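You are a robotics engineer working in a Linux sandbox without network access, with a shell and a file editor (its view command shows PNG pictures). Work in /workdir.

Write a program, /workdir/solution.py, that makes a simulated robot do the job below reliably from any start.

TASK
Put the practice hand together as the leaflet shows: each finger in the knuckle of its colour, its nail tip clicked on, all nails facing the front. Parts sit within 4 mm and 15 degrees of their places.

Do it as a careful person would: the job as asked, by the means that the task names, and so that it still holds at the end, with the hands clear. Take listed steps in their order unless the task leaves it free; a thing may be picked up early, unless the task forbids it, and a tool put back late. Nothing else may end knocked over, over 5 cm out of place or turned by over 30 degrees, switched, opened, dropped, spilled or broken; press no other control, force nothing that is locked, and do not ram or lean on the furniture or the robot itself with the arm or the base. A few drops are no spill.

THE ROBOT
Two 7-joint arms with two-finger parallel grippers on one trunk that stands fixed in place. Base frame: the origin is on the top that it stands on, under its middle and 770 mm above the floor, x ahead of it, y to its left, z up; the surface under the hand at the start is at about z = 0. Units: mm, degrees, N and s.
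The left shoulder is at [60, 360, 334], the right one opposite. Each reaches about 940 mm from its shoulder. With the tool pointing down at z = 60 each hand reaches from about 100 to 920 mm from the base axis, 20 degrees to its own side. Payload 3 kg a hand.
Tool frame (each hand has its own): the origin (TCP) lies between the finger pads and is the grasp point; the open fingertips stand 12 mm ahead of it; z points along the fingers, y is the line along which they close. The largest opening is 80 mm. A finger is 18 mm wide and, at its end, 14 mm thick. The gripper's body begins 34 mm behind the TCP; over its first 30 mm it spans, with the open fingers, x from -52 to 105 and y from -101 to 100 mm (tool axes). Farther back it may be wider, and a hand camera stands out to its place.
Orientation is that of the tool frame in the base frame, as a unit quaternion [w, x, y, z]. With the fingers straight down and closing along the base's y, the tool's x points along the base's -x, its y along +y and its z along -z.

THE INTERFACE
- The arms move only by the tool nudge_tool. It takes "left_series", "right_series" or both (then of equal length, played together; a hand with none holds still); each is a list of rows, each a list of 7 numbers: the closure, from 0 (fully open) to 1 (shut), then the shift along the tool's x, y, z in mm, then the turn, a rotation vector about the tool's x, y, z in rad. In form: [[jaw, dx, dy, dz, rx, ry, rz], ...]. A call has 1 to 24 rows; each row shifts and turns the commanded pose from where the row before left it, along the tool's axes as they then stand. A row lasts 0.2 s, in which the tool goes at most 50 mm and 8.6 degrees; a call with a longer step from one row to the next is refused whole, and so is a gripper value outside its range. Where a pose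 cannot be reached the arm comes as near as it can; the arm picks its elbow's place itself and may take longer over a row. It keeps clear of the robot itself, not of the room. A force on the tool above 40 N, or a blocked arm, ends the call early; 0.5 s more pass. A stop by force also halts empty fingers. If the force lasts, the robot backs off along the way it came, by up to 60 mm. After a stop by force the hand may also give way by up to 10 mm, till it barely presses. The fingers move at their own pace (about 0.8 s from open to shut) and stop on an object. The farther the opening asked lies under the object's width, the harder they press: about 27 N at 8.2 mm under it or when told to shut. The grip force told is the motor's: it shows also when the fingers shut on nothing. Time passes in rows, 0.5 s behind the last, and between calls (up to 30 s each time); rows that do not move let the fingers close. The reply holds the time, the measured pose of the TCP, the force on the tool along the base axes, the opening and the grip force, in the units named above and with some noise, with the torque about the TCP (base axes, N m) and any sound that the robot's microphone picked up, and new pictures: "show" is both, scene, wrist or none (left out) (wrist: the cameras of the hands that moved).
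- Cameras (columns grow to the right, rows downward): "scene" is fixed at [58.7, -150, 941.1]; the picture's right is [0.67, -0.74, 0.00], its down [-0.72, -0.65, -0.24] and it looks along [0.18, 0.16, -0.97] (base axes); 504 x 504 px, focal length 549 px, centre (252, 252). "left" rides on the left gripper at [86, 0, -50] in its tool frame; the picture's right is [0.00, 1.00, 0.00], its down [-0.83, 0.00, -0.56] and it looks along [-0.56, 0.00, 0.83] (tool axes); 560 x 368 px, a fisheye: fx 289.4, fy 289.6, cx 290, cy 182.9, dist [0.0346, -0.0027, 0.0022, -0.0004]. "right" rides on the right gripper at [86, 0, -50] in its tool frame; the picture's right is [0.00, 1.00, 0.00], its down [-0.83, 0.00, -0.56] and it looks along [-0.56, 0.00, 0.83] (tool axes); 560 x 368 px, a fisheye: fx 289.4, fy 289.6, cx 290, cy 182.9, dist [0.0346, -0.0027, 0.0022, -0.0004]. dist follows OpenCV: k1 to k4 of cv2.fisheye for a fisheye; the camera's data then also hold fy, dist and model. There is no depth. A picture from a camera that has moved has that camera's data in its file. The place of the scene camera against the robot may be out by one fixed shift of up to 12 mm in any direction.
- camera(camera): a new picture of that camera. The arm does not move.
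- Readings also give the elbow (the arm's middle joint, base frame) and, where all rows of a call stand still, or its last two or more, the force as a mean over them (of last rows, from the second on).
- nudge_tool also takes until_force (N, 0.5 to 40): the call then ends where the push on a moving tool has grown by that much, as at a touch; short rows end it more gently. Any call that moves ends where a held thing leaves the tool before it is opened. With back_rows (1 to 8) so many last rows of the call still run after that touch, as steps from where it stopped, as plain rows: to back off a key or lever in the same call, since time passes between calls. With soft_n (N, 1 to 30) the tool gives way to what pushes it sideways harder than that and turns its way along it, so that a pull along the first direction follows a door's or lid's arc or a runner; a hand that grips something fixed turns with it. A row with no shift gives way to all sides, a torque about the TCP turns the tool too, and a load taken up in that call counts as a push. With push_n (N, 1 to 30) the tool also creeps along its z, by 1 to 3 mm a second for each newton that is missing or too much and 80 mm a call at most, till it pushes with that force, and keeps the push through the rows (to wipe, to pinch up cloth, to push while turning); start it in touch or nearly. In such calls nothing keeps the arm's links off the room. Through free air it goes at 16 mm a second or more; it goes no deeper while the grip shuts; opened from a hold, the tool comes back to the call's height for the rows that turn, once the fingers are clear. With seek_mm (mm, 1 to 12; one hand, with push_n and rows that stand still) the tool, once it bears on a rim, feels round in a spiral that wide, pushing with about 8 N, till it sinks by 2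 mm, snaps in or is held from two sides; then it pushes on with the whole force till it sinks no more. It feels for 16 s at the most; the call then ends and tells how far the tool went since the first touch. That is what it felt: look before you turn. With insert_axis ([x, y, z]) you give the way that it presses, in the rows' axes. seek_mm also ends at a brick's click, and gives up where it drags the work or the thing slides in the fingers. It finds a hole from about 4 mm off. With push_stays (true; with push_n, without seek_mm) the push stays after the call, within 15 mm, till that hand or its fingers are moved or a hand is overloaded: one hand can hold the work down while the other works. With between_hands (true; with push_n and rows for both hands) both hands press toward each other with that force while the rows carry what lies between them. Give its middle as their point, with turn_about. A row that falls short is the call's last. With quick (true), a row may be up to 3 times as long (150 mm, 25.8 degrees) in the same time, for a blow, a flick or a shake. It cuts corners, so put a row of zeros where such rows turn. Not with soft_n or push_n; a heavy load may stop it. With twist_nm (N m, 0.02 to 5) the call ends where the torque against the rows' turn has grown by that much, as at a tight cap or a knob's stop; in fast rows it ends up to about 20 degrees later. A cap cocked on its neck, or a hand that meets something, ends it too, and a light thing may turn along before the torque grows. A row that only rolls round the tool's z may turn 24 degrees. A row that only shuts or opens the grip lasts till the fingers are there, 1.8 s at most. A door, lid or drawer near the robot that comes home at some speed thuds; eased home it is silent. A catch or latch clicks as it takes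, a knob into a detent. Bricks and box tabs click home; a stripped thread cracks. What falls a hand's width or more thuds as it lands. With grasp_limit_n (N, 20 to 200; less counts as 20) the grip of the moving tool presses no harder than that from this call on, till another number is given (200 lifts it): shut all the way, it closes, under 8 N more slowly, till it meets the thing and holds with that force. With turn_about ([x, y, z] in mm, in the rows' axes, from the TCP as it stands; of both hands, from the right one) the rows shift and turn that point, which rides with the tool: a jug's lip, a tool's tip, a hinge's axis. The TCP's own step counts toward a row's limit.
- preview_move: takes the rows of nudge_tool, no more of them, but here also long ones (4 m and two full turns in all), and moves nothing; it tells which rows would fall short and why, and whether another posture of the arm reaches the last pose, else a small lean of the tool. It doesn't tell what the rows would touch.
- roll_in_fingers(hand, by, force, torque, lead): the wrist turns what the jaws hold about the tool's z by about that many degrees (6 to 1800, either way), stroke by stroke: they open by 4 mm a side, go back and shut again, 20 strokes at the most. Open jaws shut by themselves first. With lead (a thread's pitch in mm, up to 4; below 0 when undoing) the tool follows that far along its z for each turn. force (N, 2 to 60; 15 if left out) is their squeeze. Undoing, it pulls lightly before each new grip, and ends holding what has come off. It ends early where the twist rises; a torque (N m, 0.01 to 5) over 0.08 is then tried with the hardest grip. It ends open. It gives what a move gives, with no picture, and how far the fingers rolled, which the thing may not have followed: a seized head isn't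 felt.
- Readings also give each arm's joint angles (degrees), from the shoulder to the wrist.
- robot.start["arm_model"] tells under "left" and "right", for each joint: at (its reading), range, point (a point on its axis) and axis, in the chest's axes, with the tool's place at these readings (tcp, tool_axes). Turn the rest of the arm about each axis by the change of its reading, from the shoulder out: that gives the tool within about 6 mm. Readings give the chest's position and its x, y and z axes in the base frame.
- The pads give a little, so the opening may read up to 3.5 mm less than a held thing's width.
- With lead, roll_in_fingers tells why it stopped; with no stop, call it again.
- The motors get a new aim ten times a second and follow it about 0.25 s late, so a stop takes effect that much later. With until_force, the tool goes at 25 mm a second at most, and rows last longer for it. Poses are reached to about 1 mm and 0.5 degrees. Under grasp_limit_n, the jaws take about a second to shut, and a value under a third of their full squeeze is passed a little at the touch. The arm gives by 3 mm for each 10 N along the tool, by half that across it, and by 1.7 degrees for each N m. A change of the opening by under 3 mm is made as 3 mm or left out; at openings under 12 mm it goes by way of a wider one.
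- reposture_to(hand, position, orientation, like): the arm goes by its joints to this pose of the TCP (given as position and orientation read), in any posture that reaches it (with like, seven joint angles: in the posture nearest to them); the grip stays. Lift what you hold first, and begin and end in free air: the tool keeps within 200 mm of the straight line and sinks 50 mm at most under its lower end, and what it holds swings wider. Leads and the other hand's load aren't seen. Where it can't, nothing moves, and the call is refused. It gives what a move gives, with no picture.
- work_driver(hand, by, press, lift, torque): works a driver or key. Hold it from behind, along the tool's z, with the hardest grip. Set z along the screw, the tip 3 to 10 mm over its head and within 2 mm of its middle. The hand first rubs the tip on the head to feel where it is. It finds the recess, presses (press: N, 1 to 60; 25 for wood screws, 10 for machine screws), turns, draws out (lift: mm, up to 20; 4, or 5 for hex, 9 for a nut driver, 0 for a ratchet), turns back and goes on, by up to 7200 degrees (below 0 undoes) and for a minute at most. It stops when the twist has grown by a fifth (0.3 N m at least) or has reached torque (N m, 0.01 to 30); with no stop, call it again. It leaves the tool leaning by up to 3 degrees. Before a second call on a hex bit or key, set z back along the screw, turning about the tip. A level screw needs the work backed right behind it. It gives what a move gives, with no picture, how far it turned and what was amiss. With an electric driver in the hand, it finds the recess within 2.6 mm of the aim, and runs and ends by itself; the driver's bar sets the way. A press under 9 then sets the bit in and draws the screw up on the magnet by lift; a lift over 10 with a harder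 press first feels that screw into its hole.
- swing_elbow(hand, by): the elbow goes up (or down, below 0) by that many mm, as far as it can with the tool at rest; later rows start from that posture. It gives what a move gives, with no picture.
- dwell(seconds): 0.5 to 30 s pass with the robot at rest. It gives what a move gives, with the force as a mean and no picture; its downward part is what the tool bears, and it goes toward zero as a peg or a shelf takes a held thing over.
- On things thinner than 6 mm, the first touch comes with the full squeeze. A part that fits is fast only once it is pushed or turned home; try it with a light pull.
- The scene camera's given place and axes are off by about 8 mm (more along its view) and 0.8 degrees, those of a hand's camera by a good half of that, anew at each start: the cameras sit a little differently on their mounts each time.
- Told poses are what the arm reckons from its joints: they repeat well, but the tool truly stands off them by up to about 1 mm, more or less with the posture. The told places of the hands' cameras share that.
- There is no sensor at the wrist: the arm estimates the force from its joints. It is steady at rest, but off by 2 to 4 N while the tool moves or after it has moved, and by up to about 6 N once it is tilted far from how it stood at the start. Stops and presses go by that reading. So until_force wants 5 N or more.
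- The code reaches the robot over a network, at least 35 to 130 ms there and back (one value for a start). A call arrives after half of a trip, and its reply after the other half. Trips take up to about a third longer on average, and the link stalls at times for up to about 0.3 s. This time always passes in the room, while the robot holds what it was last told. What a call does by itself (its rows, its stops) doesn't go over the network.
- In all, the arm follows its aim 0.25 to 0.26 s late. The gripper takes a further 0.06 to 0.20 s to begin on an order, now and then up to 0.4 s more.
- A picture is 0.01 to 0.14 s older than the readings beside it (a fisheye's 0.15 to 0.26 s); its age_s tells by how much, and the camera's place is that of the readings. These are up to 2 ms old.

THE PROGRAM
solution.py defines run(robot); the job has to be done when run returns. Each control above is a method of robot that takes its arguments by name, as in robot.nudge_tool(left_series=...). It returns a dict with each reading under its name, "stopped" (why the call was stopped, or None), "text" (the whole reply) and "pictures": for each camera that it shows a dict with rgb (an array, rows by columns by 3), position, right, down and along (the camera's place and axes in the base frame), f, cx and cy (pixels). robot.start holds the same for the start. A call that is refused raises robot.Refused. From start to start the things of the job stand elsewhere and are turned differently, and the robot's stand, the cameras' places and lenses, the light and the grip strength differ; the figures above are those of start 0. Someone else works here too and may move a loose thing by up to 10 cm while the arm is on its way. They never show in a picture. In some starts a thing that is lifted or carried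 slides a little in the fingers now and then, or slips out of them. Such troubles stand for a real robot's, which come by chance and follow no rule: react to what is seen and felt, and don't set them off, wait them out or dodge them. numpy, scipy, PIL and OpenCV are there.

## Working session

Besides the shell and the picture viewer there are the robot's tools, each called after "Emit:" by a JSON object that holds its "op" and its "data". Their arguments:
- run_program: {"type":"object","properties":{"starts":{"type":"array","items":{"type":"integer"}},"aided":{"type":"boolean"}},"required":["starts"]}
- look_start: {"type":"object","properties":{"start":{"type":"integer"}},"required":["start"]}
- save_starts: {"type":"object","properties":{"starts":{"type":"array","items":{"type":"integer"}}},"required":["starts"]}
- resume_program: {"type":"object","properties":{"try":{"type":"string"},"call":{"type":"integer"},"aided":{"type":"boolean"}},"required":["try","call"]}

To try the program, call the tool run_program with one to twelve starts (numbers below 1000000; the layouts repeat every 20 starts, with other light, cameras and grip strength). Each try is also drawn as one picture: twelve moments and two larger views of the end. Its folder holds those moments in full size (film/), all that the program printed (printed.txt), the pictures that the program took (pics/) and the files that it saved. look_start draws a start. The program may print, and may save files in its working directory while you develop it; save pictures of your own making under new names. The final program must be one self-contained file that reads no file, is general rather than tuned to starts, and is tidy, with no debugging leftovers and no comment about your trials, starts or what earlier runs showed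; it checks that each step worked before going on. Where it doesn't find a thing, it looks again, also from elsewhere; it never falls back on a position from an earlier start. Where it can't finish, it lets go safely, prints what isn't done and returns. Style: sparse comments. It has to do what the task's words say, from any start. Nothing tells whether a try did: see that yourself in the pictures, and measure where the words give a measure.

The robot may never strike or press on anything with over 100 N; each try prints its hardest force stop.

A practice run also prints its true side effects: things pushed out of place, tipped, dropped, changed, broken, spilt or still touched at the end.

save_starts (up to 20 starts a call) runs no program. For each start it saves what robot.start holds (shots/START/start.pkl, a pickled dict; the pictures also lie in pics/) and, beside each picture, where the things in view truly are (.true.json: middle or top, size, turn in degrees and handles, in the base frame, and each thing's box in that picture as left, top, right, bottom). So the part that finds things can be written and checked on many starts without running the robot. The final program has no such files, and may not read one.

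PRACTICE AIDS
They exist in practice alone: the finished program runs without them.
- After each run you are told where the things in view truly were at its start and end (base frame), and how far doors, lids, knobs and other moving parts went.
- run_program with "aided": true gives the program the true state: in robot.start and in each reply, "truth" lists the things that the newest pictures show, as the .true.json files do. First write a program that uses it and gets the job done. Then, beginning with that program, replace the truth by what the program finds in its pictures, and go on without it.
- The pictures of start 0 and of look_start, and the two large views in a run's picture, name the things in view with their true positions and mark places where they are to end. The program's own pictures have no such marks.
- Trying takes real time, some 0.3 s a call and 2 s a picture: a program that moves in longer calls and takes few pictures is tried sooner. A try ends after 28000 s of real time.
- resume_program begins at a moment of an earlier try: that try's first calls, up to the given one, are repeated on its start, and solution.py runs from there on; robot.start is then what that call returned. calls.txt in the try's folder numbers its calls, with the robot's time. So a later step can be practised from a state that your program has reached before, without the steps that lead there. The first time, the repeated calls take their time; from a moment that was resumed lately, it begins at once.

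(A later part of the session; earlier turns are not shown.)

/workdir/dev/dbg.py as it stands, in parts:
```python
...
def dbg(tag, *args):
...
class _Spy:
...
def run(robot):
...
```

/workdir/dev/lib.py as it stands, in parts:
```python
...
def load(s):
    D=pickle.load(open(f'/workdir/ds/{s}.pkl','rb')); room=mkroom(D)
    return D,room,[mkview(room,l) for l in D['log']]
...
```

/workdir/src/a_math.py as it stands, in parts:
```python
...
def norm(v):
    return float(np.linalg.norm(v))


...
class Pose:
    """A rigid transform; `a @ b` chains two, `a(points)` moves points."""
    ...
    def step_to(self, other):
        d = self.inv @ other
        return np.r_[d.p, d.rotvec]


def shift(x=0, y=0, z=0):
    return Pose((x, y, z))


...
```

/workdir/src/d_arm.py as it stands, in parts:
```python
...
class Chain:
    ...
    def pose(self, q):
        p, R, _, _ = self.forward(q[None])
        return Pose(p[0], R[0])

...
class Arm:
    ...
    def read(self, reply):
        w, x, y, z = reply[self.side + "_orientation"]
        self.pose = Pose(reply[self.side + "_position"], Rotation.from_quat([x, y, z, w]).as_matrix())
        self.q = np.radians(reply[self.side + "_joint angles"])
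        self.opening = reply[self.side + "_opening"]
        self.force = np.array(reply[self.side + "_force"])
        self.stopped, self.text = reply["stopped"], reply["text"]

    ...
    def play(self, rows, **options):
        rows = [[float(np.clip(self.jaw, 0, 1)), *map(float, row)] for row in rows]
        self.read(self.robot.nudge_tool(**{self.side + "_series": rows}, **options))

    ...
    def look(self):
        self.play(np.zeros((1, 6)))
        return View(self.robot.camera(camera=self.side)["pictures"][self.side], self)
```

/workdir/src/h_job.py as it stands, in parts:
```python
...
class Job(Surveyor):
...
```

```bash
cd /workdir; cat src/h_job.py; cat dev/dbg.py dev/build.sh dev/replay.py dev/lib.py dev/e17.py
```

```text
# The job.

TOUCH, CLICK = 6, 15
PECKS = [(0, 0), (0, 0), (0.7, 0), (-0.7, 0), (0, 0.7), (0, -0.7), (1.4, 0), (-1.4, 0)]


def spun_like(pose, model):
    """The pose, spun about its own z to be as near to the model as it can."""
    R = pose.R.T @ model.R
    return pose @ turn(Z, np.degrees(np.arctan2(R[1, 0] - R[0, 1], R[0, 0] + R[1, 1])))


def jaw_frame(hold):
    """A frame on a held part: at the TCP's height, with y across the jaws and z along the part."""
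    across = unit(hold.R[1] * (1, 1, 0))
    return Pose(hold.inv.p * Z, np.c_[np.cross(across, Z), across, Z])


def settled(hold):
    """How a part comes to lie when the jaws shut on it: midway between them, and flat on both."""
    frame, along = jaw_frame(hold), unit(hold.R[:, 2] * (1, 0, 1))
    return Pose(hold(frame.p) * (1, 0, 1), np.c_[np.cross(Y, along), Y, along]) @ frame.inv


class Job(Surveyor):
    def work(self):
        for arm in self.arms:
            arm.line(Pose(arm.aim.p + (-40, 0, max(0, 380 - arm.aim.p[2])), arm.aim.R))
        known, troubles = False, 0
        for _ in range(80):
            try:
                if not known:
                    self.survey()
                    known = True
                if not self.step():
                    break
            except Trouble as trouble:
                print(trouble)
                dbg('trouble', self)
                known, troubles = False, troubles + 1
                self.daring = 0.5 * troubles
                self.retreat()
                if troubles == 10:
                    break
        self.finish()

    def step(self):
        """Does the next thing to do; tells whether there was one."""
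        for arm in self.arms:
            if arm.load:
                self.insert(arm) if arm.hold.R[2, 2] < -0.9 else self.hand_over(arm)
                return True
        due = [f for f in self.fingers if not f.seated] or [t for t in self.tips if not t.seated]
        if not due:
            return self.inspect()
        due = sorted((part for part in due if part.pose), key=lambda part: part.is_tip and not part.standing)
        for part in due:
            pick = self.plan_standing(part) if part.standing else self.plan_lying(part)
            if pick:
                self.fetch(part, pick)
                return True
        for part in due:
            if self.relocate(part):
                return True
        raise Trouble("no part that is due can be found and reached")

    def fetch(self, part, pick, snug=True):
        arm, (high, hover, _) = pick.route.arm, pick.route.poses
        dbg('fetch', part.name, arm.side, pick.cost, part.standing)
        self.take_over(pick.route)
        arm.jaws(pick.grasp.opening)
        planned, views = part.pose, [arm.look()]
        if not is_there(part, views, self.things(part)):
            raise Trouble(f"the {part.name} is not where it was")
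        arm.go(hover, until_force=15)
        views.append(arm.look())
        met = self.fit_part(part, resting(part), views)
        dbg('fit', part, views, met, planned.step_to(part.pose) * (1, 1, 1, 57, 57, 57))
        if met < 0.3:
            raise Trouble(f"the {part.name} is not as it was")
        tool = (part.pose if part.standing else spun_like(part.pose, planned)) @ pick.grasp.pose
        change = (planned @ pick.grasp.pose).inv @ tool
        if norm(change.p) < 4 and change.angle < 20:
            self.grip(arm, part, tool, snug)
            arm.load = part
            arm.go(backed(tool, HOVER), 8, settle=0)
        arm.go(high)
        if arm.load and snug:
            self.fit_load(arm, arm.look())
        return bool(arm.load)

    def grip(self, arm, part, tool, snug=True):
        arm.go(backed(tool, HOVER - 10))
        arm.go(arm.corrected(tool), 3, until_force=TOUCH + 2)
        arm.jaws(0)
        dbg('grip', arm.opening - 2 * part.radius, arm.pose.step_to(tool)[:3], arm.force)
        if arm.opening < 2 * part.radius - 4 or snug and arm.opening > 2 * part.radius + 2:
            raise Trouble(f"the {part.name} is not well between the jaws")
        arm.hold = arm.first_hold = settled(arm.pose.inv @ part.pose) if snug else arm.pose.inv @ part.pose

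    def fit_load(self, arm, view):
        """Finds how the part lies in the jaws. Mostly it can only have slid along its axis and spun about it."""
        part, others = arm.load, self.things()
        known = spun_like(arm.first_hold @ shift(z=(arm.first_hold.inv @ arm.hold).p[2]), arm.hold)
        frame = jaw_frame(known)

        def fit(spread, slides, tilts):
            guesses = [{part: view.pose @ known @ frame @ turn(Y, tilt) @ shift(z=slide) @ turn(Z, spin) @ frame.inv}
                       for slide in slides for tilt in tilts for spin in (0, 15, -15)]
            refine_best(guesses, {part: spread}, [view], others, (6, 3, 2))
            return refine({part: spread}, [view], others, (1.5,)), view.pose.inv @ part.pose

        met, hold = fit(leeway((0.25, 0.3, 3), (0.3, 0.5, 10), frame), (0, -4), (0,))
        if met < 0.55:
            better, moved = fit(leeway((2, 0.3, 3), (0.3, 5, 10), frame), (4, 0, -4, -8), (0, 12, -12))
            dbg('loose', met, better)
            if better > met + 0.08:
                met, hold, arm.first_hold = better, moved, moved
        part.pose = view.pose @ hold
        dbg('load', part, [view], met, (arm.first_hold @ frame).step_to(hold @ frame) * (1, 1, 1, 57, 57, 57))
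        if met < 0.25:
            raise Trouble(f"the {part.name} is not seen in the {arm.side} hand")
        arm.hold = hold

    def hand_over(self, giver):
        part, taker = giver.load, self.other(giver)
        plan = self.plan_handover(giver, part, giver.hold)
        if not plan:
            return self.set_down(giver)
        dbg('handover', part.name, plan.cost, plan.giving.poses[-1].p, plan.taking.poses[-1].p)
        self.take_over(plan.giving)
        giver.go(plan.giving.poses[-1])
        self.travel(plan.taking)
        taker.jaws(plan.grasp.opening)
        views = [taker.look()]
        taker.go(plan.taking.poses[1])
        views.append(taker.look())
        part.pose = giver.pose @ giver.hold
        for view in views:
            view.carried.append(giver.gripper())
        met = self.fit_part(part, leeway(2, (1.5, 1.5, 15)), views)
        dbg('fit', part, views, met, (giver.pose @ giver.hold).step_to(part.pose) * (1, 1, 1, 57, 57, 57))
        if met < 0.3:
            raise Trouble(f"the {part.name} is not seen in the {giver.side} hand")
        giver.hold = giver.first_hold = spun_like(giver.hold, giver.pose.inv @ part.pose)
        tool = part.pose @ plan.grasp.pose
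        if (plan.taking.poses[-1].inv @ tool).angle > 10:
            return taker.go(plan.taking.poses[0])
        self.grip(taker, part, tool)
        giver.load, taker.load = None, part
        giver.jaws(2 * part.radius + JAW_ROOM)
        giver.go(plan.giving.poses[0])
        self.fit_load(taker, taker.look())

    def insert(self, arm):
        part = arm.load
        grasp = Grasp(0, arm.hold.inv, 2 * part.radius + JAW_ROOM)
        route = self.place_route(arm, part, grasp)
        if not route:
            return self.set_down(arm)
        self.take_over(route)
        views = []
        arm.go(backed(self.aim_at_seat(arm, views), part.travel + 20), until_force=15)
        arm.go(arm.corrected(backed(self.aim_at_seat(arm, views), part.travel + 10)))
        for peck in PECKS:
            arm.go(backed(arm.aim, -5.5), 3)
            if self.push_in(arm, self.aim_at_seat(arm, views) @ shift(*peck)):
                break
            views = []
        else:
            raise Trouble(f"the {part.name} does not go in")
        arm.jaws(grasp.opening)
        arm.load, part.seated = None, True
        self.follow_hand()
        arm.go(backed(arm.aim, HOVER), 12)
        view = arm.look()
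        met = refine({part: leeway((3, 3, 3), (2, 2, 6))}, [view], self.things(part), (8, 5, 3, 2))
        dbg('seated', part, [view], met, (self.hand.pose @ part.seat).step_to(part.pose) * (1, 1, 1, 57, 57, 57))
        self.follow_hand()
        self.rise(arm)

    def aim_at_seat(self, arm, views):
        """Takes one more look at the held part and at what receives it; tells where the tool has to go."""
        part = arm.load
        views.append(arm.look())
        self.fit_load(arm, views[-1])
        before = self.hand.pose
        met = refine({self.hand: STEADY}, views[-3:], self.things(self.hand), (5, 3, 2))
        dbg('hand', self.hand, views[-1:], met, (before @ part.seat).step_to(self.hand.pose @ part.seat) * (1, 1, 1, 57, 57, 57))
        if met < 0.3:
            raise Trouble("the hand is not where it was")
        self.follow_hand()
        if not part.is_tip:
            return self.hand.pose @ part.seat @ arm.hold.inv
        finger = self.fingers[self.tips.index(part)]
        met = refine({finger: WOBBLING}, views[-3:], self.things(finger), (8, 5, 3, 2))
        dbg('finger', finger, views[-1:], met, (self.hand.pose @ part.seat).step_to(finger.pose @ shift(z=finger.length)) * (1, 1, 1, 57, 57, 57))
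        return finger.pose @ shift(z=finger.length) @ arm.hold.inv

    def push_in(self, arm, tool):
        """Lowers the held part to its seat; if it stands on the rim, lifts it off again."""
        part = arm.load
        for height in (3, 2, 1.4, 1, 0.8):
            arm.go(arm.corrected(backed(tool, part.travel + height)))
            miss = ((arm.pose @ arm.hold).inv @ tool @ arm.hold)((0, 0, 0 if part.is_tip else -ROOT_PEG))[:2]
            dbg('  step', arm.pose.step_to(tool) * (1, 1, 1, 57, 57, 57), miss)
            if height <= 2 and norm(miss) < 0.2:
                break
        aim = arm.corrected(tool)
        arm.line(backed(aim, -4), 1.2, until_force=TOUCH)
        heard = "snap" in arm.text
        short = arm.pose.step_to(tool)[2]
        dbg('down', arm.pose.step_to(tool) * (1, 1, 1, 57, 57, 57), arm.force, heard)
        if short > part.travel - 2.5:
            arm.go(backed(aim, part.travel + 10), 6)
            return False
        if part.is_tip and not heard or short > 1.5:
            arm.line(backed(aim, -9), 1.2, until_force=CLICK)
            heard = "snap" in arm.text
            short = arm.pose.step_to(tool)[2]
            dbg('push', arm.pose.step_to(tool) * (1, 1, 1, 57, 57, 57), arm.force, heard)
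        if not (heard if part.is_tip else short < 2):
            arm.go(backed(aim, part.travel + 10), 4)
            return False
        arm.go(backed(aim, short), 4)
        return True

    def relocate(self, part):
        """Moves a part that cannot be taken as it lies into the open."""
        grasps = axial_grasps(part, part.deep_hold) if part.standing else moving_grasps(part)
        for pick in self.picks(part, grasps)[:4]:
            if next(self.clearings(pick.route.arm, part, part.pose, pick.grasp), None):
                if self.fetch(part, pick, snug=False):
                    self.set_down(pick.route.arm)
                return True
        return False

    def set_down(self, arm):
        raise NotImplementedError

    def inspect(self):
        """Checks all seats once more; tells whether work is left."""
        self.check_seats(self.tour(self.viewpoints(self.arms, self.hand.pose((0, 0, 160)), 220, 2)))
        if not all(part.seated for part in self.parts):
            raise Trouble("the hand is not complete")
        return False

    def retreat(self):
        for arm in self.arms:
            if arm.load and arm.opening < arm.load.radius:
                print(f"the {arm.load.name} slipped out")
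                arm.load = None
            if not arm.load:
                arm.jaws(max(32, min(80, arm.opening + JAW_ROOM * (arm.jaw == 1))))
            if np.abs(arm.q - REST).max() > 0.2:
                arm.line(backed(arm.aim, HOVER), 12)

    def finish(self):
        for arm in self.arms:
            try:
                self.park(arm)
            except Trouble as trouble:
                print(trouble)
        left = [part.name for part in self.parts if not part.seated]
        print("not in place: " + ", ".join(left) if left else "the practice hand is complete")


def run(robot):
    Job(robot).work()


import pickle, time, traceback
np.set_printoptions(suppress=True, precision=2, linewidth=220)
_LOG = open('log.txt', 'w'); _SHOTS = []; _T0 = time.time(); _STATE = {'calls': 0, 'clock': 0, 'truth': {}, 'job': None}


def _overlay(v, things, centre, half=60, zoom=3):
    c = np.round(v.project(centre)).astype(int)
    M = np.array([[zoom, 0, -zoom * (c[0] - half)], [0, zoom, -zoom * (c[1] - half)]], float)
    im = cv2.warpAffine(np.ascontiguousarray(v.rgb[..., ::-1]), M, (2 * half * zoom,) * 2, flags=cv2.INTER_CUBIC)
    for t in things:
        o = v.outline(t, [x for x in _STATE['job'].things() if x.name != t.name])
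        for u in o.pixels if o else []:
            x, y = np.round(M @ np.r_[u, 1]).astype(int)
            if 0 <= x < im.shape[1] and 0 <= y < im.shape[0]: im[y, x] = (255, 255, 0)
    return im[::-1, ::-1].copy()


def _pv(v): return dict(rgb=v.rgb, cells=v.cells, pose=(v.pose.p, v.pose.R), side=[a.side for a in _STATE['job'].arms if a.camera is v.camera][0],
                        carried=[(t.name, t.pose.p, t.pose.R, getattr(t, 'opening', None)) for t in v.carried], opening=v.opening)


def _world():
    j = _STATE['job']
    return dict(things={t.name: (t.pose.p, t.pose.R) for t in (*j.bases, j.leaflet, *j.parts) if t.pose is not None},
                seated=[p.name for p in j.parts if p.seated],
                arms=[dict(cam=(a.camera.pose.p, a.camera.pose.R), q=a.q, pose=(a.pose.p, a.pose.R), opening=a.opening, load=a.load and a.load.name,
                           hold=a.hold and (a.hold.p, a.hold.R), first=a.first_hold and (a.first_hold.p, a.first_hold.R)) for a in j.arms])


def dbg(tag, *args):
    out = []
    thing = next((a for a in args if isinstance(a, Thing)), None)
    views = next((a for a in args if isinstance(a, list) and a and isinstance(a[0], View)), None)
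    for a in args:
        if isinstance(a, Thing): out.append(a.name)
        elif isinstance(a, (float, np.floating)): out.append('%.2f' % a)
        elif a is views or isinstance(a, Room): pass
        else: out.append(str(a)[:200])
    n = ''
    if views or tag == 'trouble':
        n = '#%d' % len(_SHOTS)
        _SHOTS.append(dict(tag=tag, name=thing and thing.name, views=[_pv(v) for v in views or []], world=_world()))
        if thing:
            c = thing.pose((0, 0, 125)) if thing is _STATE['job'].hand else thing.centre
            cv2.imwrite('s%03d_%s.jpg' % (len(_SHOTS) - 1, tag), _overlay(views[-1], [thing], c, 90 if thing is _STATE['job'].hand else 75, 2 if thing is _STATE['job'].hand else 3))
    if tag == 'trouble':
        out.append(traceback.format_exc().replace('\n', '|')[-420:])
        if _STATE.get('strict'): raise SystemError('strict stop')
    if tag == 'survey':
        j = _STATE['job']
        out += ['\n     %s %s z%.2f yaw%.0f' % (t.name, t.centre.round(1), t.pose.R[2, 2], np.degrees(np.arctan2(t.pose.R[1, 0], t.pose.R[0, 0]))) for t in j.things()]
    print('c%d t%.0f r%.0f %s%s' % (_STATE['calls'], _STATE['clock'], time.time() - _T0, tag, n), *out, file=_LOG, flush=True)


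class _Spy:
    def __init__(s, robot):
        s._r = robot; s.start = robot.start; s.Refused = robot.Refused

    def __getattr__(s, k):
        f = getattr(s._r, k)

        def call(**kw):
            o = f(**kw); _STATE['calls'] += 1; _STATE['clock'] = o.get('clock', _STATE['clock'])
            if o.get('stopped') and 'as much as was asked' not in o['stopped'] or 'heard' in o['text'] or 'out of reach' in o['text']:
                dbg('  !' + k, o['stopped'], [l for l in o['text'].split('\n') if 'heard' in l or 'reach' in l])
            return o
        return call


_view_init = View.__init__
def _vi(self, picture, arm):
    _view_init(self, picture, arm); self.opening = arm.opening
View.__init__ = _vi


def run(robot):
    job = _STATE['job'] = Job(_Spy(robot))
    try:
        SETUP(job)
        job.work()
    except Exception:
        print(traceback.format_exc()[-900:])
    finally:
        dbg('end')
        pickle.dump(dict(shots=_SHOTS, world=_world(), start={k: v for k, v in robot.start.items() if k != 'truth'}), open('data.pkl', 'wb'))


def SETUP(job):
    _STATE['strict'] = True
#!/bin/sh
cd /workdir; cat src/*.py "$@" > solution.py
from lib import *
class Run:
    def __init__(s,name):
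        s.dir=glob.glob(f'/workdir/runs/{name}*')[0]; s.D=pickle.load(open(s.dir+'/data.pkl','rb'))
        r=Rb(); r.start=s.D['start']; s.job=Job(r); s.shots=s.D['shots']
    def all(s): j=s.job; return [*j.bases,j.leaflet,*j.parts]
    def by(s,n): return [t for t in s.all() if t.name==n][0]
    def world(s,W):
        j=s.job
        for t in s.all():
            t.pose=Pose(*W['things'][t.name]) if t.name in W['things'] else None
            if t in j.parts: t.seated=t.name in W['seated']
        for a,w in zip(j.arms,W['arms']):
            a.camera.pose=Pose(*w['cam']); a.q=w['q']; a.pose=a.aim=Pose(*w['pose']); a.opening=w['opening']
            a.load=w['load'] and s.by(w['load']); a.hold=w['hold'] and Pose(*w['hold']); a.first_hold=w.get('first') and Pose(*w['first'])
    def view(s,d):
        v=View.__new__(View); arm=s.job.arms[d['side']=='right']; v.camera=arm.camera; v.rgb=d['rgb']; v.cells=d['cells']; v.arm=arm
        v.pose=v.told=Pose(*d['pose']); v.contrast=v.rgb.astype(np.float32)@OPPONENT.T
        v.carried=[arm.gripper(Pose(p,R),d['opening'] if i==0 else 18) if n=='gripper' else s.by(n).at(Pose(p,R)) for i,(n,p,R,_) in enumerate(d['carried'])]
        return v
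    def shot(s,k):
        S=s.shots[k]; s.world(S['world']); return S['name'] and s.by(S['name']),[s.view(d) for d in S['views']]
import pickle,glob,sys,time,os
os.environ['OMP_NUM_THREADS']='1'; os.environ['OPENBLAS_NUM_THREADS']='1'
sys.path.insert(0,'/workdir/dev')
from mont import mont
def dbg(*a): pass
for f in sorted(glob.glob('/workdir/src/*.py')): exec(compile(open(f).read(),f,'exec'))
np.set_printoptions(suppress=True,precision=2,linewidth=200)
class Rb: pass
def mkroom(D):
    r=Rb(); r.start=D['start']; return Room(r)
def mkview(room,l):
    arm=room.arms[l['side']=='right']; keep=arm.pose,arm.opening
    arm.pose=Pose(l['p'],l['R']); arm.opening=l['opening']
    v=View(l['pic'],arm); v.tag=l.get('tag'); v.side=l['side']; arm.pose,arm.opening=keep
    return v
def load(s):
    D=pickle.load(open(f'/workdir/ds/{s}.pkl','rb')); room=mkroom(D)
    return D,room,[mkview(room,l) for l in D['log']]
def ps(p): return '%s %s'%(p.p.round(2),np.degrees(p.rotvec).round(2))
def yaw_of(p): return np.degrees(np.arctan2(p.R[1,0],p.R[0,0]))
def wrap(a): return (a+180)%360-180
def overlay(v,things,center=None,half=60,zoom=4,others=(),dots=True):
    c=np.round(v.project(center)).astype(int) if center is not None else np.array([280,184])
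    hx,hy=(half,half) if center is not None else (280,184)
    M=np.array([[zoom,0,-zoom*(c[0]-hx)],[0,zoom,-zoom*(c[1]-hy)]],float)
    im=cv2.warpAffine(np.ascontiguousarray(v.rgb[...,::-1]),M,(int(2*hx*zoom),int(2*hy*zoom)),flags=cv2.INTER_CUBIC)
    for t in things:
        o=v.outline(t,[x for x in list(things)+list(others) if x is not t])
        if o:
            for u in o.pixels:
                x,y=np.round(M@np.r_[u,1]).astype(int); k=2 if zoom>2 else 1
                if 0<=x<im.shape[1]-1 and 0<=y<im.shape[0]-1: im[y:y+k,x:x+k]=(255,255,0)
    return im[::-1,::-1].copy()
def label(im,text):
    cv2.putText(im,text,(3,im.shape[0]-6),0,0.45,(255,255,255),1); return im
PAL=np.array([(0,110,170),(190,190,255),(255,255,255),(70,70,70),(0,0,255),(0,255,255),(0,255,0),(255,80,0),(255,0,200)],float)
def classes(v): return (np.moveaxis(chances()[:9,v.cells],0,-1)@PAL).astype(np.uint8)[::-1,::-1].copy()
def SETUP(job):
    def work():
        L,R=job.arms
        for arm in job.arms: arm.line(Pose(arm.aim.p + (-40, 0, max(0, 380 - arm.aim.p[2])), arm.aim.R))
        job.survey()
        for part in (job.fingers[0],job.tips[1]):
            pick=job.plan_standing(part); arm=pick.route.arm; job.fetch(part,pick); P=arm.aim
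            for k in range(25):
                arm.go(Pose(P.p+(20,0,90),P.R)); arm.go(P); v=arm.look(); part.pose=v.pose@arm.hold; dbg('load',part,[v],arm.opening)
            job.park(arm)
    job.work=work
```

```bash
cd /workdir; ls runs; ls runs/018*; cut -c1-170 runs/018*/log.txt | sed -n '18,400p' | head -150
```

```text
002_start6
003_start0
004_start0
005_start0
006_start0
007_start0
008_start0
009_start1
010_start0
010_start10
010_start2
010_start3
010_start4
010_start5
010_start6
010_start7
010_start8
010_start9
011_start11
011_start12
011_start13
011_start14
011_start15
011_start16
011_start17
011_start18
011_start19
012_start7
013_start0
014_start0
015_start0
016_start0
017_start0
017_start20
018_start20
calls.txt
data.pkl
film
film.png
log.txt
pics
printed.txt
s001_fit.jpg
s002_load.jpg
s003_load.jpg
s004_hand.jpg
s005_load.jpg
s006_hand.jpg
s007_load.jpg
s008_hand.jpg
s009_seated.jpg
s010_fit.jpg
s011_load.jpg
s012_load.jpg
s013_hand.jpg
s014_load.jpg
s015_hand.jpg
s016_load.jpg
s017_hand.jpg
s018_seated.jpg
s019_fit.jpg
s020_load.jpg
s021_load.jpg
s022_hand.jpg
s023_load.jpg
s024_hand.jpg
s025_load.jpg
s026_hand.jpg
s027_seated.jpg
s028_fit.jpg
s029_load.jpg
s030_load.jpg
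s031_hand.jpg
s032_load.jpg
s033_hand.jpg
s034_load.jpg
s035_hand.jpg
s036_seated.jpg
s037_fit.jpg
s038_load.jpg
s039_load.jpg
s040_hand.jpg
s041_load.jpg
s042_hand.jpg
s043_load.jpg
s044_hand.jpg
s045_seated.jpg
s046_fit.jpg
s047_load.jpg
s048_load.jpg
s049_hand.jpg
s050_finger.jpg
s051_load.jpg
s052_hand.jpg
s053_finger.jpg
s054_load.jpg
s055_hand.jpg
s056_finger.jpg
s057_load.jpg
s058_hand.jpg
s059_finger.jpg
s060_load.jpg
s061_hand.jpg
s062_finger.jpg
s063_load.jpg
s064_hand.jpg
s065_finger.jpg
s066_load.jpg
s067_hand.jpg
s068_finger.jpg
s069_load.jpg
s070_hand.jpg
s071_finger.jpg
s072_load.jpg
s073_hand.jpg
s074_finger.jpg
s075_load.jpg
s076_hand.jpg
s077_finger.jpg
solution.py
     little finger [271.9 205.   35.2] z1.00 yaw-118 
     thumb finger [353.9 271.3  29.4] z1.00 yaw-100 
     middle nail tip [ 245.6 -278.4   21.9] z-0.00 yaw-122 
     ring nail tip [ 318.6 -201.2   31.9] z1.00 yaw-114 
     index nail tip [ 287.  -240.4   21.7] z-0.00 yaw172 
     little nail tip [ 293.1 -308.6   32.3] z1.00 yaw-89 
     thumb nail tip [ 249.  -212.6   32.5] z1.00 yaw-115
c63 t99 r86 fetch middle finger right 0.00 True
c67 t112 r93 shares middle finger 0.80 0.54
c70 t119 r97 turn middle finger 0.40 0.59
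c70 t119 r97 fit#1 middle finger 0.82 [-0.    0.39  0.33  0.17  0.28  1.  ]
c73 t124 r100 grip -0.80 [-0.22  0.48 -0.47] [ 0.2 -1.1  0.3]
c77 t128 r105 load#2 middle finger 0.75 [ 0.15 -0.03 -0.1   0.08 -0.28 -0.75]
c80 t131 r110 load#3 middle finger 0.73 [ 0.13 -0.04 -0.23  0.14 -0.4  -1.25]
c80 t131 r110 hand#4 practice hand 0.82 [-0.05 -2.04 -0.04  0.04  0.03  2.53]
c83 t133 r113 load#5 middle finger 0.73 [ 0.12 -0.03 -0.24  0.07 -0.49 -0.92]
c83 t133 r113 hand#6 practice hand 0.85 [-0.19 -0.23 -0.28 -0.    0.04  0.41]
c87 t136 r117 load#7 middle finger 0.77 [ 0.14 -0.01 -0.2   0.07 -0.4  -0.13]
c87 t136 r117 hand#8 practice hand 0.85 [-0.06  0.02 -0.13 -0.02  0.07  0.03]
c88 t137 r118   step [ 0.22  0.   16.82 -0.03  0.13  0.28] [ 0.58 -0.01]
c89 t138 r118   step [ 0.09 -0.13 15.51  0.45 -0.04 -0.28] [0.24 0.66]
c90 t139 r119   step [ 0.13 -0.1  15.52 -0.03  0.13 -0.21] [0.47 0.08]
c91 t140 r120   step [-0.15  0.25 15.41 -0.2  -0.19 -0.05] [-0.17 -0.45]
c92 t141 r121   step [-0.53  0.15 14.31 -0.2  -0.19 -0.05] [-0.57 -0.36]
c93 t145 r124 down [-0.24 -0.23  0.71  0.05  0.37 -0.05] [-0.8  0.6  1.4] False
c98 t149 r128 seated#9 middle finger 0.78 [-0.33 -0.15  0.22 -0.04 -0.36 -0.58]
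c99 t150 r129 fetch ring finger right 0.04 True
c103 t154 r132 shares ring finger 0.80 0.18
c106 t163 r137 turn ring finger 0.29 0.56
c106 t163 r138 fit#10 ring finger 0.82 [-0.21  0.04 -0.05  0.05  0.49  0.24]
c109 t168 r140 grip -0.80 [ 0.83 -0.59 -0.27] [ 0.6 -0.1  1. ]
c113 t173 r146 load#11 ring finger 0.79 [ 0.15  0.   -0.02 -0.23 -0.36 -0.82]
c116 t176 r149 load#12 ring finger 0.78 [ 0.07 -0.    0.29 -0.22 -0.1  -0.7 ]
c116 t176 r149 hand#13 practice hand 0.85 [ 0.04 -0.18 -0.37  0.01 -0.   -0.1 ]
c119 t181 r154 load#14 ring finger 0.77 [ 0.13 -0.02  0.04 -0.2  -0.36 -0.52]
c119 t181 r154 hand#15 practice hand 0.81 [-0.08  0.09  0.61 -0.01 -0.02  0.03]
c123 t184 r158 load#16 ring finger 0.76 [ 0.08  0.01  0.24 -0.21 -0.15 -0.01]
c123 t184 r158 hand#17 practice hand 0.82 [ 0.12  0.01  0.29 -0.   -0.03  0.01]
c124 t185 r159   step [ 0.51 -0.36 16.68  0.09 -0.19 -0.11] [0.28 0.4 ]
c125 t186 r160   step [-0.77  0.2  15.73  0.02  0.22 -0.11] [-0.58 -0.24]
c126 t187 r161   step [ 0.42 -0.13 15.59  0.02  0.22 -0.11] [0.6 0.1]
c127 t188 r161   step [ 0.35 -0.07 15.49 -0.21 -0.34  0.39] [-0.03 -0.2 ]
c128 t189 r162   step [-0.06 -0.2  14.24 -0.06  0.14 -0.1 ] [0.05 0.09]
c129 t193 r165 down [ 0.03  0.18  0.44 -0.15  0.06 -0.1 ] [-1.1 -1.5  1.9] False
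c134 t197 r168 seated#18 ring finger 0.82 [ 0.29  0.12  0.19 -0.17 -0.81  0.34]
c135 t198 r170 fetch index finger right 0.27 True
c139 t205 r176 shares index finger 0.75 0.02
c142 t214 r181 turn index finger 0.27 2.74
c142 t214 r181 fit#19 index finger 0.77 [-0.25  0.24  0.16  0.49  0.63 -2.66]
c145 t219 r184 grip -0.80 [-0.02 -0.11  0.1 ] [-1.3 -0.9  0.1]
c149 t223 r188 load#20 index finger 0.81 [ 0.17  0.03 -0.05 -0.05 -0.56  0.79]
c152 t225 r192 load#21 index finger 0.79 [ 0.21  0.06 -0.14 -0.19 -0.65  1.59]
c152 t225 r192 hand#22 practice hand 0.73 [ 0.08 -0.4   0.08  0.01  0.01  0.22]
c155 t230 r198 load#23 index finger 0.79 [ 0.22  0.04 -0.14 -0.16 -0.58  1.54]
c155 t230 r198 hand#24 practice hand 0.81 [-0.08  0.12 -0.07 -0.02  0.01  0.08]
c159 t234 r201 load#25 index finger 0.79 [ 0.22  0.07 -0.13 -0.2  -0.56  1.46]
c159 t234 r201 hand#26 practice hand 0.74 [ 0.06  0.1   0.17 -0.02 -0.   -0.01]
c160 t235 r202   step [-0.59  0.82 16.99  0.04 -0.01 -0.33] [0.69 0.66]
c161 t236 r203   step [ 0.04 -0.39 15.54  0.06 -0.02  0.08] [-0.29 -0.31]
c162 t237 r203   step [-0.05 -0.36 15.56  0.06 -0.02  0.08] [-0.19 -0.31]
c163 t238 r204   step [ 0.39  0.01 14.61  0.06 -0.02  0.08] [-0.48  0.18]
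c164 t239 r205   step [-0.43  0.54 15.04  0.06 -0.02  0.08] [0.47 0.4 ]
c165 t242 r208 down [-0.04  0.04 -0.06 -0.05 -0.08 -0.23] [ 0.9 -1.   1.5] False
c170 t246 r211 seated#27 index finger 0.84 [ 0.23 -0.49 -0.29 -0.22  0.37 -0.69]
c171 t247 r213 fetch little finger right 0.71 True
c176 t256 r217 shares little finger 0.73 0.29
c179 t265 r222 turn little finger 0.43 3.29
c179 t265 r222 fit#28 little finger 0.81 [-0.1   0.44 -0.03  0.61  0.24  3.61]
c182 t270 r224 grip -0.50 [0.25 0.07 0.5 ] [ 0.7 -0.3 -0.5]
c186 t274 r228 load#29 little finger 0.78 [ 0.05  0.01  0.21 -0.02  0.18  1.04]
c189 t277 r233 load#30 little finger 0.81 [-0.04  0.02  0.36 -0.02  0.17  1.38]
c189 t277 r233 hand#31 practice hand 0.82 [ 0.5   0.01 -0.18  0.02  0.   -0.08]
c192 t282 r237 load#32 little finger 0.78 [0.03 0.   0.21 0.02 0.15 1.43]
c192 t282 r237 hand#33 practice hand 0.77 [-0.06 -0.21  0.59  0.   -0.03 -0.01]
c196 t285 r240 load#34 little finger 0.81 [ 0.06  0.06  0.19 -0.06  0.16  1.95]
c196 t285 r240 hand#35 practice hand 0.77 [ 0.04 -0.04  0.17  0.   -0.03 -0.02]
c197 t286 r241   step [-0.97  0.82 16.56 -0.14 -0.04  0.48] [-1.09 -0.91]
c198 t288 r242   step [ 0.72 -0.91 16.33  0.35  0.2  -0.15] [0.84 1.14]
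c199 t288 r243   step [-0.19  0.29 15.22 -0.18 -0.04  0.16] [-0.3  -0.43]
c200 t289 r243   step [-0.35  0.78 14.23  0.25 -0.21 -0.22] [-0.58 -0.58]
c201 t290 r244   step [ 0.59 -0.65 15.15 -0.18  0.45  0.08] [0.89 0.47]
c202 t294 r247 down [ 0.26 -0.26 -0.37  0.1  -0.04 -0.2 ] [-0.7 -1.   2. ] False
c207 t298 r250 seated#36 little finger 0.77 [-0.13 -0.34 -0.37  0.19  0.33 -1.23]
c208 t299 r252 fetch thumb finger right 1.04 True
c213 t306 r256 shares thumb finger 0.77 0.17
c216 t315 r262 turn thumb finger 0.15 8.24
c216 t315 r262 fit#37 thumb finger 0.80 [ 0.54 -0.56  0.29 -0.08 -0.23  8.86]
c219 t321 r265 grip -0.40 [-0.15 -0.08  0.13] [-0.5 -0.8 -1.8]
c223 t325 r269 load#38 thumb finger 0.77 [ 0.07 -0.04 -0.07  0.24  0.04  2.12]
c226 t328 r273 load#39 thumb finger 0.74 [ 0.08 -0.   -0.08  0.19  0.04  1.83]
c226 t328 r273 hand#40 practice hand 0.85 [-0.69 -0.1  -0.    0.05  0.    0.11]
c229 t334 r279 load#41 thumb finger 0.77 [ 0.08  0.   -0.09  0.14  0.06  1.56]
c229 t334 r279 hand#42 practice hand 0.82 [ 0.01  0.08  0.12 -0.02 -0.   -0.02]
c233 t337 r282 load#43 thumb finger 0.77 [ 0.08 -0.   -0.08  0.1   0.18  1.06]
c233 t337 r282 hand#44 practice hand 0.79 [ 0.01  0.13  0.17  0.   -0.01  0.01]
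c234 t339 r283   step [-0.2   0.23 17.28  0.01  0.16  0.2 ] [0.28 0.03]
c235 t340 r284   step [-0.19 -0.34 14.98  0.2  -0.24  0.09] [ 0.04 -0.63]
c236 t340 r285   step [ 0.39  0.31 15.19 -0.21  0.28 -0.1 ] [-0.13  0.61]
c237 t341 r285   step [-0.43 -0.27 15.37  0.2  -0.24  0.09] [ 0.27 -0.73]
c238 t342 r286   step [ 0.11  0.42 15.   -0.05 -0.05 -0.09] [0.25 0.34]
c239 t346 r290 down [ 0.02  0.01 -0.28 -0.05 -0.05 -0.09] [0.6 0.9 0.7] False
c244 t351 r294 seated#45 thumb finger 0.71 [-0.   -0.06 -0.92  0.34  0.94  0.27]
c245 t352 r295 fetch ring nail tip left 0.64 True
c251 t365 r302 shares ring nail tip 0.79 0.53
c254 t373 r307 fit#46 ring nail tip 0.74 [-0.63  0.03  0.11  0.04  0.03  2.29]
c257 t378 r310 grip 0.20 [ 0.49 -0.12 -0.45] [1.7 0.6 1.3]
c261 t382 r314 load#47 ring nail tip 0.72 [ 0.02  0.63  0.34 -0.   -0.04 -3.16]
c264 t385 r319 load#48 ring nail tip 0.78 [-0.07  0.51  0.36 -0.04  0.16 -3.47]
c264 t385 r319 hand#49 practice hand 0.52 [-0.32 -0.05 -0.07 -0.   -0.01  0.  ]
c264 t385 r319 finger#50 ring finger 0.82 [-0.31  0.21 -0.01 -0.13 -0.28 -0.64]
c267 t387 r323 load#51 ring nail tip 0.71 [-0.08  0.49  0.38 -0.01  0.2  -3.83]
c267 t387 r323 hand#52 practice hand 0.59 [ 0.12 -0.11 -0.01  0.04 -0.01 -0.22]
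c267 t387 r323 finger#53 ring finger 0.77 [-0.35  0.4  -0.02 -0.23 -0.31 -0.88]
c271 t391 r327 load#54 ring nail tip 0.77 [-0.08  0.48  0.52 -0.    0.19 -3.89]
c271 t391 r328 hand#55 practice hand 0.59 [ 0.02 -0.08 -0.05  0.01 -0.02 -0.09]
c271 t391 r328 finger#56 ring finger 0.78 [-0.29  0.47  0.05 -0.33 -0.29 -1.18]
c272 t392 r329   step [-0.03  0.95 11.06 -0.1  -0.   -0.05] [-0.05  0.98]
c273 t393 r330   step [-0.08 -0.04  9.95 -0.18  0.07  0.03] [0.05 0.01]
c274 t395 r332 down [ 0.64 -1.43  6.8   0.46 -0.08  0.06] [ 0.7 -0.3  2.8] False
c278 t398 r336 load#57 ring nail tip 0.77 [-0.07  0.44  0.53  0.    0.19 -4.12]
c278 t398 r336 hand#58 practice hand 0.50 [ 0.53 -0.16  0.07  0.    0.   -0.02]
c278 t398 r336 finger#59 ring finger 0.81 [-0.53  0.69 -0.02 -0.64 -0.48 -0.35]
c279 t399 r337   step [-0.7   0.07 10.83 -0.14 -0.01 -0.21] [0.68 0.16]
c280 t400 r338   step [ 0.44 -0.3  10.84 -0.06  0.07 -0.21] [-0.45 -0.32]
c281 t401 r340   step [-0.05  0.28  9.28 -0.16 -0.01  0.27] [0.02 0.33]
c282 t402 r341   step [-0.    0.23  9.08  0.18  0.16 -0.04] [-0.06  0.17]
c283 t404 r342 down [ 0.24  0.12  6.59  0.18  0.16 -0.04] [1.  1.3 2. ] False
c287 t407 r347 load#60 ring nail tip 0.77 [-0.1   0.46  0.52 -0.06  0.25 -3.97]
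c287 t407 r347 hand#61 practice hand 0.48 [ 0.06 -0.31  0.08  0.01  0.02 -0.08]
c287 t407 r347 finger#62 ring finger 0.83 [-0.73  0.9  -0.03 -0.79 -0.67 -0.23]
c288 t408 r348   step [-0.49 -0.28 11.09 -0.23  0.08 -0.03] [ 0.48 -0.17]
c289 t409 r349   step [-0.33  0.02  9.99  0.25 -0.07  0.07] [ 0.35 -0.01]
c290 t410 r350   step [ 0.74 -0.25  9.79 -0.23  0.08  0.05] [-0.74 -0.23]
c291 t411 r351   step [-0.91 -0.01  8.73  0.25 -0.07  0.07] [0.93 0.  ]
c292 t412 r352   step [ 0.72  0.23  8.68 -0.23  0.08  0.05] [-0.76  0.25]
c293 t414 r354 down [ 0.35 -0.14  6.24 -0.07  0.09 -0.02] [0.  0.2 3. ] False
c297 t417 r359 load#63 ring nail tip 0.80 [-0.08  0.41  0.54 -0.07  0.22 -4.46]
c297 t417 r359 hand#64 practice hand 0.60 [-0.56  0.17 -0.12  0.01 -0.   -0.08]
c297 t417 r359 finger#65 ring finger 0.80 [ 0.03  0.68 -0.01 -0.6   0.08 -0.16]
c298 t418 r361   step [-0.72 -0.35 11.17  0.34 -0.42 -0.39] [ 0.86 -0.36]
c299 t419 r362   step [ 0.59  0.49 10.29 -0.1   0.29  0.06] [-0.72  0.47]
c300 t420 r363   step [-0.77 -0.19  9.15 -0.1   0.29  0.06] [ 0.69 -0.09]
c301 t421 r364   step [ 0.78  0.44  9.33  0.23 -0.34  0.08] [-0.72  0.33]
c302 t422 r365   step [-0.43 -0.36  8.99 -0.17 -0.27  0.06] [ 0.53 -0.26]
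c303 t424 r367 down [ 0.41 -0.26  6.46 -0.1   0.29  0.06] [0.6 0.1 3.5] False
c307 t427 r372 load#66 ring nail tip 0.68 [-0.03  0.3   0.29 -0.06  0.11 -5.62]
c307 t427 r372 hand#67 practice hand 0.61 [ 0.08 -0.01 -0.   -0.01 -0.    0.03]
c307 t427 r372 finger#68 ring finger 0.74 [-0.13  0.62 -0.   -0.62 -0.1  -0.73]
c308 t428 r373   step [ 0.09  0.47 11.22  0.1  -0.25 -0.06] [-0.09  0.45]
c309 t430 r374   step [-0.06 -0.35 10.2   0.1  -0.25 -0.06] [ 0.14 -0.35]
```

```bash
cd /workdir; sed -n '268,280p' runs/018*/calls.txt | cut -c1-330; ls runs/018*/pics | tail -3; cat dev/mont.py
```

```text
268 388.7 s nudge_tool
269 389.9 s nudge_tool
270 390.6 s nudge_tool
271 390.7 s camera
272 392.1 s nudge_tool
273 393.0 s nudge_tool
274 394.9 s nudge_tool
275 396.0 s nudge_tool
276 397.2 s nudge_tool
277 397.9 s nudge_tool
278 398.0 s camera
279 399.2 s nudge_tool
280 400.1 s nudge_tool
366_left.png
376_left.json
376_left.png
import sys, cv2, numpy as np
def mont(ims, out, cols=2, scale=1.0, rot=False):
    ims=[cv2.imread(i) if isinstance(i,str) else i for i in ims]
    if rot: ims=[i[::-1,::-1] for i in ims]
    ims=[cv2.resize(i,None,fx=scale,fy=scale,interpolation=cv2.INTER_CUBIC) for i in ims]
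    h=max(i.shape[0] for i in ims); w=max(i.shape[1] for i in ims)
    rows=(len(ims)+cols-1)//cols
    W=np.zeros((rows*h,cols*w,3),np.uint8)
    for k,i in enumerate(ims):
        W[(k//cols)*h:(k//cols)*h+i.shape[0],(k%cols)*w:(k%cols)*w+i.shape[1]]=i
    cv2.imwrite(out,W)
if __name__=='__main__':
    mont(sys.argv[5:],sys.argv[1],int(sys.argv[2]),float(sys.argv[3]),int(sys.argv[4]))
```

```bash
cd /workdir; python3 dev/mont.py v/a.png 3 1.0 0 runs/018*/s054_load.jpg runs/018*/s056_finger.jpg runs/018*/s057_load.jpg runs/018*/s059_finger.jpg runs/018*/s075_load.jpg runs/018*/s077_finger.jpg
```

```text
(no output)
```

View /workdir/v/a.png

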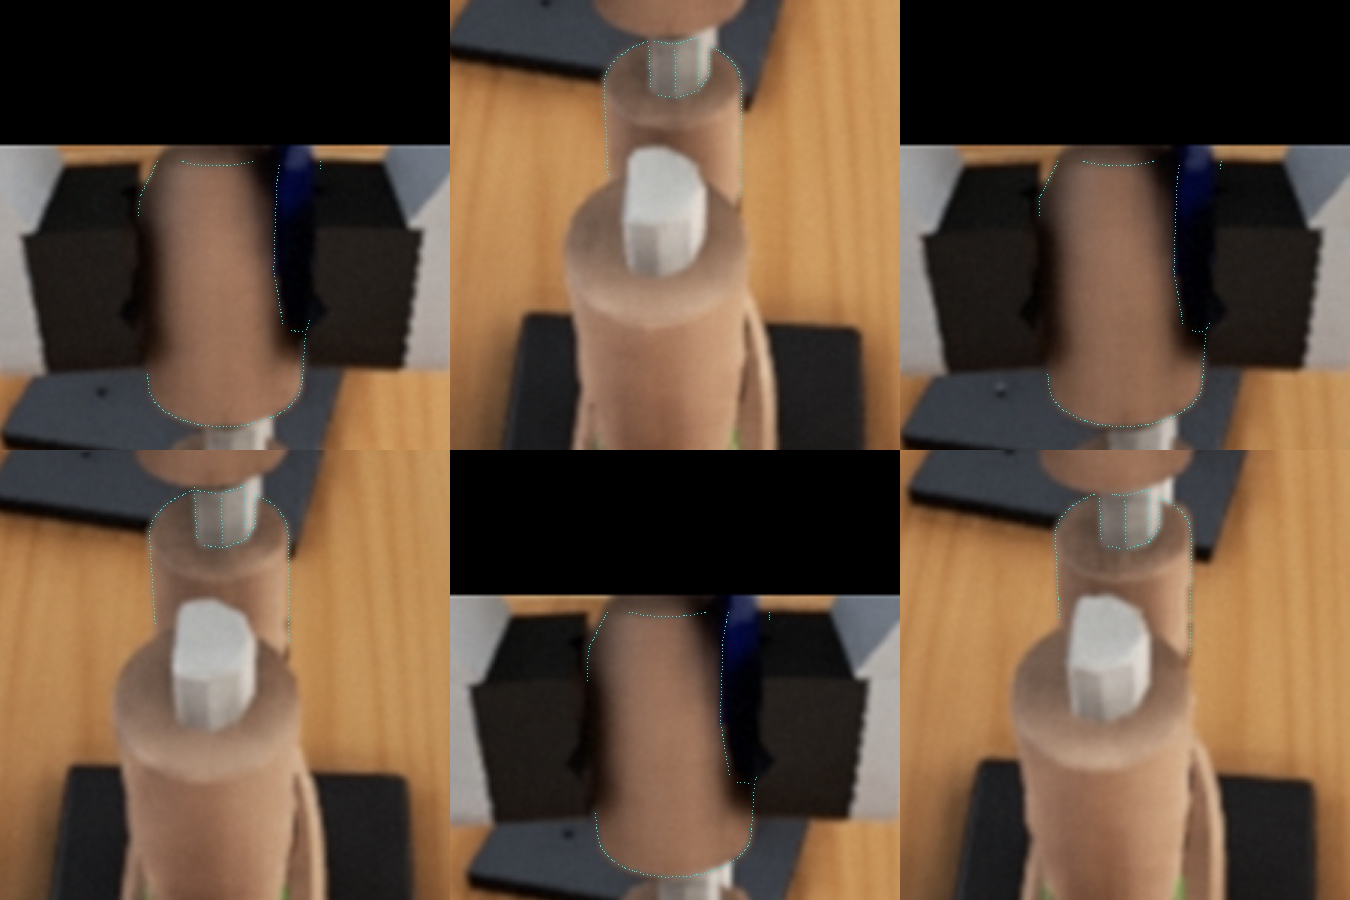

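```bash
cd /workdir; cat >> dev/dbg.py <<'EOF'


def RESUME(robot, name, shot):
    """Dev only: a job in the state of a shot of an earlier run."""
    import glob
    D = pickle.load(open(glob.glob('/workdir/runs/%s*' % name)[0] + '/data.pkl', 'rb'))
    now = robot.start
    spy = _Spy(robot); spy.start = D['start']
    job = _STATE['job'] = Job(spy)
    W = D['shots'][shot]['world']
    things = {t.name: t for t in (*job.bases, job.leaflet, *job.parts)}
    for n, t in things.items():
        t.pose = Pose(*W['things'][n]) if n in W['things'] else None
        if t in job.parts: t.seated = n in W['seated']
    for a, w in zip(job.arms, W['arms']):
        a.camera.pose = Pose(*w['cam']); a.read(now); a.aim = Pose(*w['aim']) if 'aim' in w and norm(w['pose'][0] - a.pose.p) < 0.3 else a.pose
        a.camera.wood = list(w.get('wood', []))
        a.load = w['load'] and things[w['load']]; a.hold = w['hold'] and Pose(*w['hold']); a.first_hold = w.get('first') and Pose(*w['first'])
        a.jaw = w.get('jaw', 1 if a.load else 1 - a.opening / 80)
    return job
EOF
python3 - <<'EOF'
s=open('/workdir/dev/dbg.py').read()
s=s.replace("pose=(a.pose.p, a.pose.R), opening=a.opening, load","pose=(a.pose.p, a.pose.R), aim=(a.aim.p, a.aim.R), jaw=a.jaw, wood=list(a.camera.wood), opening=a.opening, load")
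s=s.replace("""    job = _STATE['job'] = Job(_Spy(robot))
    try:
        SETUP(job)""","""    job = _STATE['job'] = RESUME(robot, *FROM) if FROM else Job(_Spy(robot))
    try:
        SETUP(job)""")
s=s.replace("start={k: v for k, v in robot.start.items() if k != 'truth'}","start={k: v for k, v in job.arms[0].robot.start.items() if k != 'truth'}")
s=s.replace("_LOG = open","FROM = None\n_LOG = open")
open('/workdir/dev/dbg.py','w').write(s)
EOF
cat > dev/e19.py <<'EOF'
FROM=('018',56)
def SETUP(job):
    def work():
        arm=job.arms[0]; part=arm.load; finger=job.fingers[1]
        tool=finger.pose @ shift(z=finger.length) @ arm.hold.inv
        def rep(tag): print(tag, arm.pose.step_to(tool)*(1,1,1,57,57,57), (arm.force@arm.pose.R).round(1), 'snap' in arm.text, arm.stopped and arm.stopped[:40])
        rep('start')
        for k in range(22):
            arm.play([[0,0,0.7,0,0,0],[0]*6,[0]*6]); rep(k)
            if 'snap' in arm.text or -(arm.force@arm.pose.R)[2]>20: break
        v=arm.look(); dbg('x',finger,[v])
    job.work=work
EOF
sh dev/build.sh dev/dbg.py dev/e19.py
```

```text
(no output)
```

Emit:
{"op": "resume_program", "data": {"try": "018_start20", "call": 273}}

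```text
start 20: the program ran to its end; ended at 415 s after 20 calls; force stops 0; side effects: wj ring tip is still touched; picture: runs/019_start20/film.png
truly, at the start (base frame, mm): practice hand middle [256.0, 20.0, 66.0], turned -91.0 degrees; practice thumb middle [354.0, 272.0, 29.0], turned -91.0 degrees; practice index finger middle [329.0, 164.0, 40.0], turned -123.0 degrees; practice middle finger middle [284.0, 260.0, 45.0], turned -95.0 degrees; practice ring finger middle [341.0, 218.0, 42.0], turned -78.0 degrees; practice little finger middle [272.0, 205.0, 34.0], turned -113.0 degrees; red nail tip middle [249.0, -212.0, 31.0], turned -118.0 degrees; yellow nail tip middle [287.0, -240.0, 20.0], turned 167.0 degrees; green nail tip middle [245.0, -278.0, 21.0], turned -127.0 degrees; blue nail tip middle [318.0, -201.0, 31.0], turned -111.0 degrees; purple nail tip middle [293.0, -308.0, 31.0], turned -89.0 degrees; practice hand leaflet middle [597.0, -126.0, 133.0], turned -103.0 degrees; nail tip board middle [277.0, -248.0, 9.0], turned -103.0 degrees
truly, at the end (base frame, mm): practice hand middle [256.0, 20.0, 66.0], turned -91.0 degrees; practice thumb middle [258.0, 89.0, 98.0], turned -92.0 degrees; practice index finger middle [257.0, 59.0, 147.0], turned -91.0 degrees; practice middle finger middle [256.0, 31.0, 156.0], turned -92.0 degrees; practice ring finger middle [256.0, 4.0, 150.0], turned -92.0 degrees; practice little finger middle [255.0, -21.0, 133.0], turned -92.0 degrees; red nail tip middle [249.0, -212.0, 31.0], turned -118.0 degrees; yellow nail tip middle [287.0, -240.0, 20.0], turned 167.0 degrees; green nail tip middle [245.0, -278.0, 21.0], turned -127.0 degrees; blue nail tip middle [257.0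, -1.0, 197.0], turned -88.0 degrees; purple nail tip middle [293.0, -308.0, 31.0], turned -89.0 degrees; finger block middle [312.0, 225.0, 10.0], turned -103.0 degrees; nail tip board middle [277.0, -248.0, 9.0], turned -103.0 degrees; practice hand leaflet middle [597.0, -126.0, 133.0], turned -103.0 degrees
start [-0.29 -0.26  9.93 -0.1  -0.01  0.03] [-0.1  0.4 -1.1] False None
0 [-0.2   0.03  8.93 -0.1  -0.01  0.03] [-0.1  0.2 -2.5] False None
1 [-0.2   0.03  8.93 -0.1  -0.01  0.03] [-0.1  0.4 -2.6] False None
2 [ 0.1  -0.16  7.96 -0.1  -0.01  0.03] [ 0.3  0.9 -2.1] False None
3 [ 0.07 -0.27  7.35 -0.1  -0.01  0.03] [ 1.3  1.6 -3.1] False None
4 [ 0.13 -0.67  6.86 -0.1  -0.01  0.03] [ 0.8  0.9 -5. ] False None
5 [ 0.12 -0.37  6.85 -0.1  -0.01  0.03] [ 0.8  0.9 -5.3] False None
6 [ 0.5  -0.47  6.19 -0.02  0.07  0.04] [ 1.1  1.  -5.6] False None
7 [ 0.5  -0.47  6.19 -0.02  0.07  0.04] [ 1.2  1.  -5.6] False None
8 [ 0.22 -0.48  5.96 -0.02  0.07  0.04] [ 0.9 -0.4 -6.4] False None
9 [ 0.86 -0.66  5.72 -0.1   0.15  0.03] [ 1.3 -0.4 -7.9] False None
10 [ 0.38 -0.37  5.47 -0.1   0.15  0.03] [ 1.7 -0.6 -8.1] False None
11 [ 0.36 -0.58  4.66 -0.1   0.15  0.03] [ 1.4  1.2 -8.8] False None
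12 [ 0.37 -0.58  4.57 -0.1   0.15  0.03] [ 1.3  1.2 -8.6] False None
13 [ 0.51 -0.88  4.18 -0.1   0.15  0.03] [  1.8   1.3 -11. ] False None
14 [ 0.55 -0.98  3.78 -0.1   0.15  0.03] [  1.6   0.4 -10.8] False None
15 [ 0.79 -0.97  3.4  -0.1   0.15  0.03] [  1.5  -0.  -12.8] False None
16 [ 0.7  -0.98  3.29 -0.1   0.15  0.03] [  1.6   0.2 -12.8] False None
17 [ 0.74 -1.09 -0.12 -0.1   0.15  0.03] [ 2.1  0.5 -7.2] True None
```

```bash
cd /workdir; cat > dev/e20.py <<'EOF'
FROM=('018',56)
def SETUP(job):
    def work():
        arm=job.arms[0]; part=arm.load; finger=job.fingers[1]
        tool=finger.pose @ shift(z=finger.length) @ arm.hold.inv
        def rep(tag): print(tag, arm.pose.step_to(tool)*(1,1,1,57,57,57), (arm.force@arm.pose.R).round(1), 'snap' in arm.text, arm.stopped and arm.stopped[:40])
        def mv(x,y,z,n=1): arm.play([[x,y,z,0,0,0]]+[[0]*6]*n)
        rep('start')
        mv(0,0,-15); rep('up')
        for k in range(3): mv(0,0,0); rep('wait')
        for k in range(8): mv(0.2,0,0); rep('x+.2')
        for k in range(8): mv(-0.2,0,0); rep('x-.2')
        for k in range(5): mv(0,0,2); rep('z+2')
        for k in range(3): mv(0,0,-10); arm.play([[0,0,2,0,0,0]]*5+[[0]*6]); rep('again')
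        mv(0,2.2,3.5); rep('off')
        for k in range(18):
            mv(0,0,0.8,2); rep(k)
            if 'snap' in arm.text or -(arm.force@arm.pose.R)[2]>15: break
        v=arm.look(); dbg('x',finger,[v])
    job.work=work
EOF
sh dev/build.sh dev/dbg.py dev/e20.py
```

```text
(no output)
```

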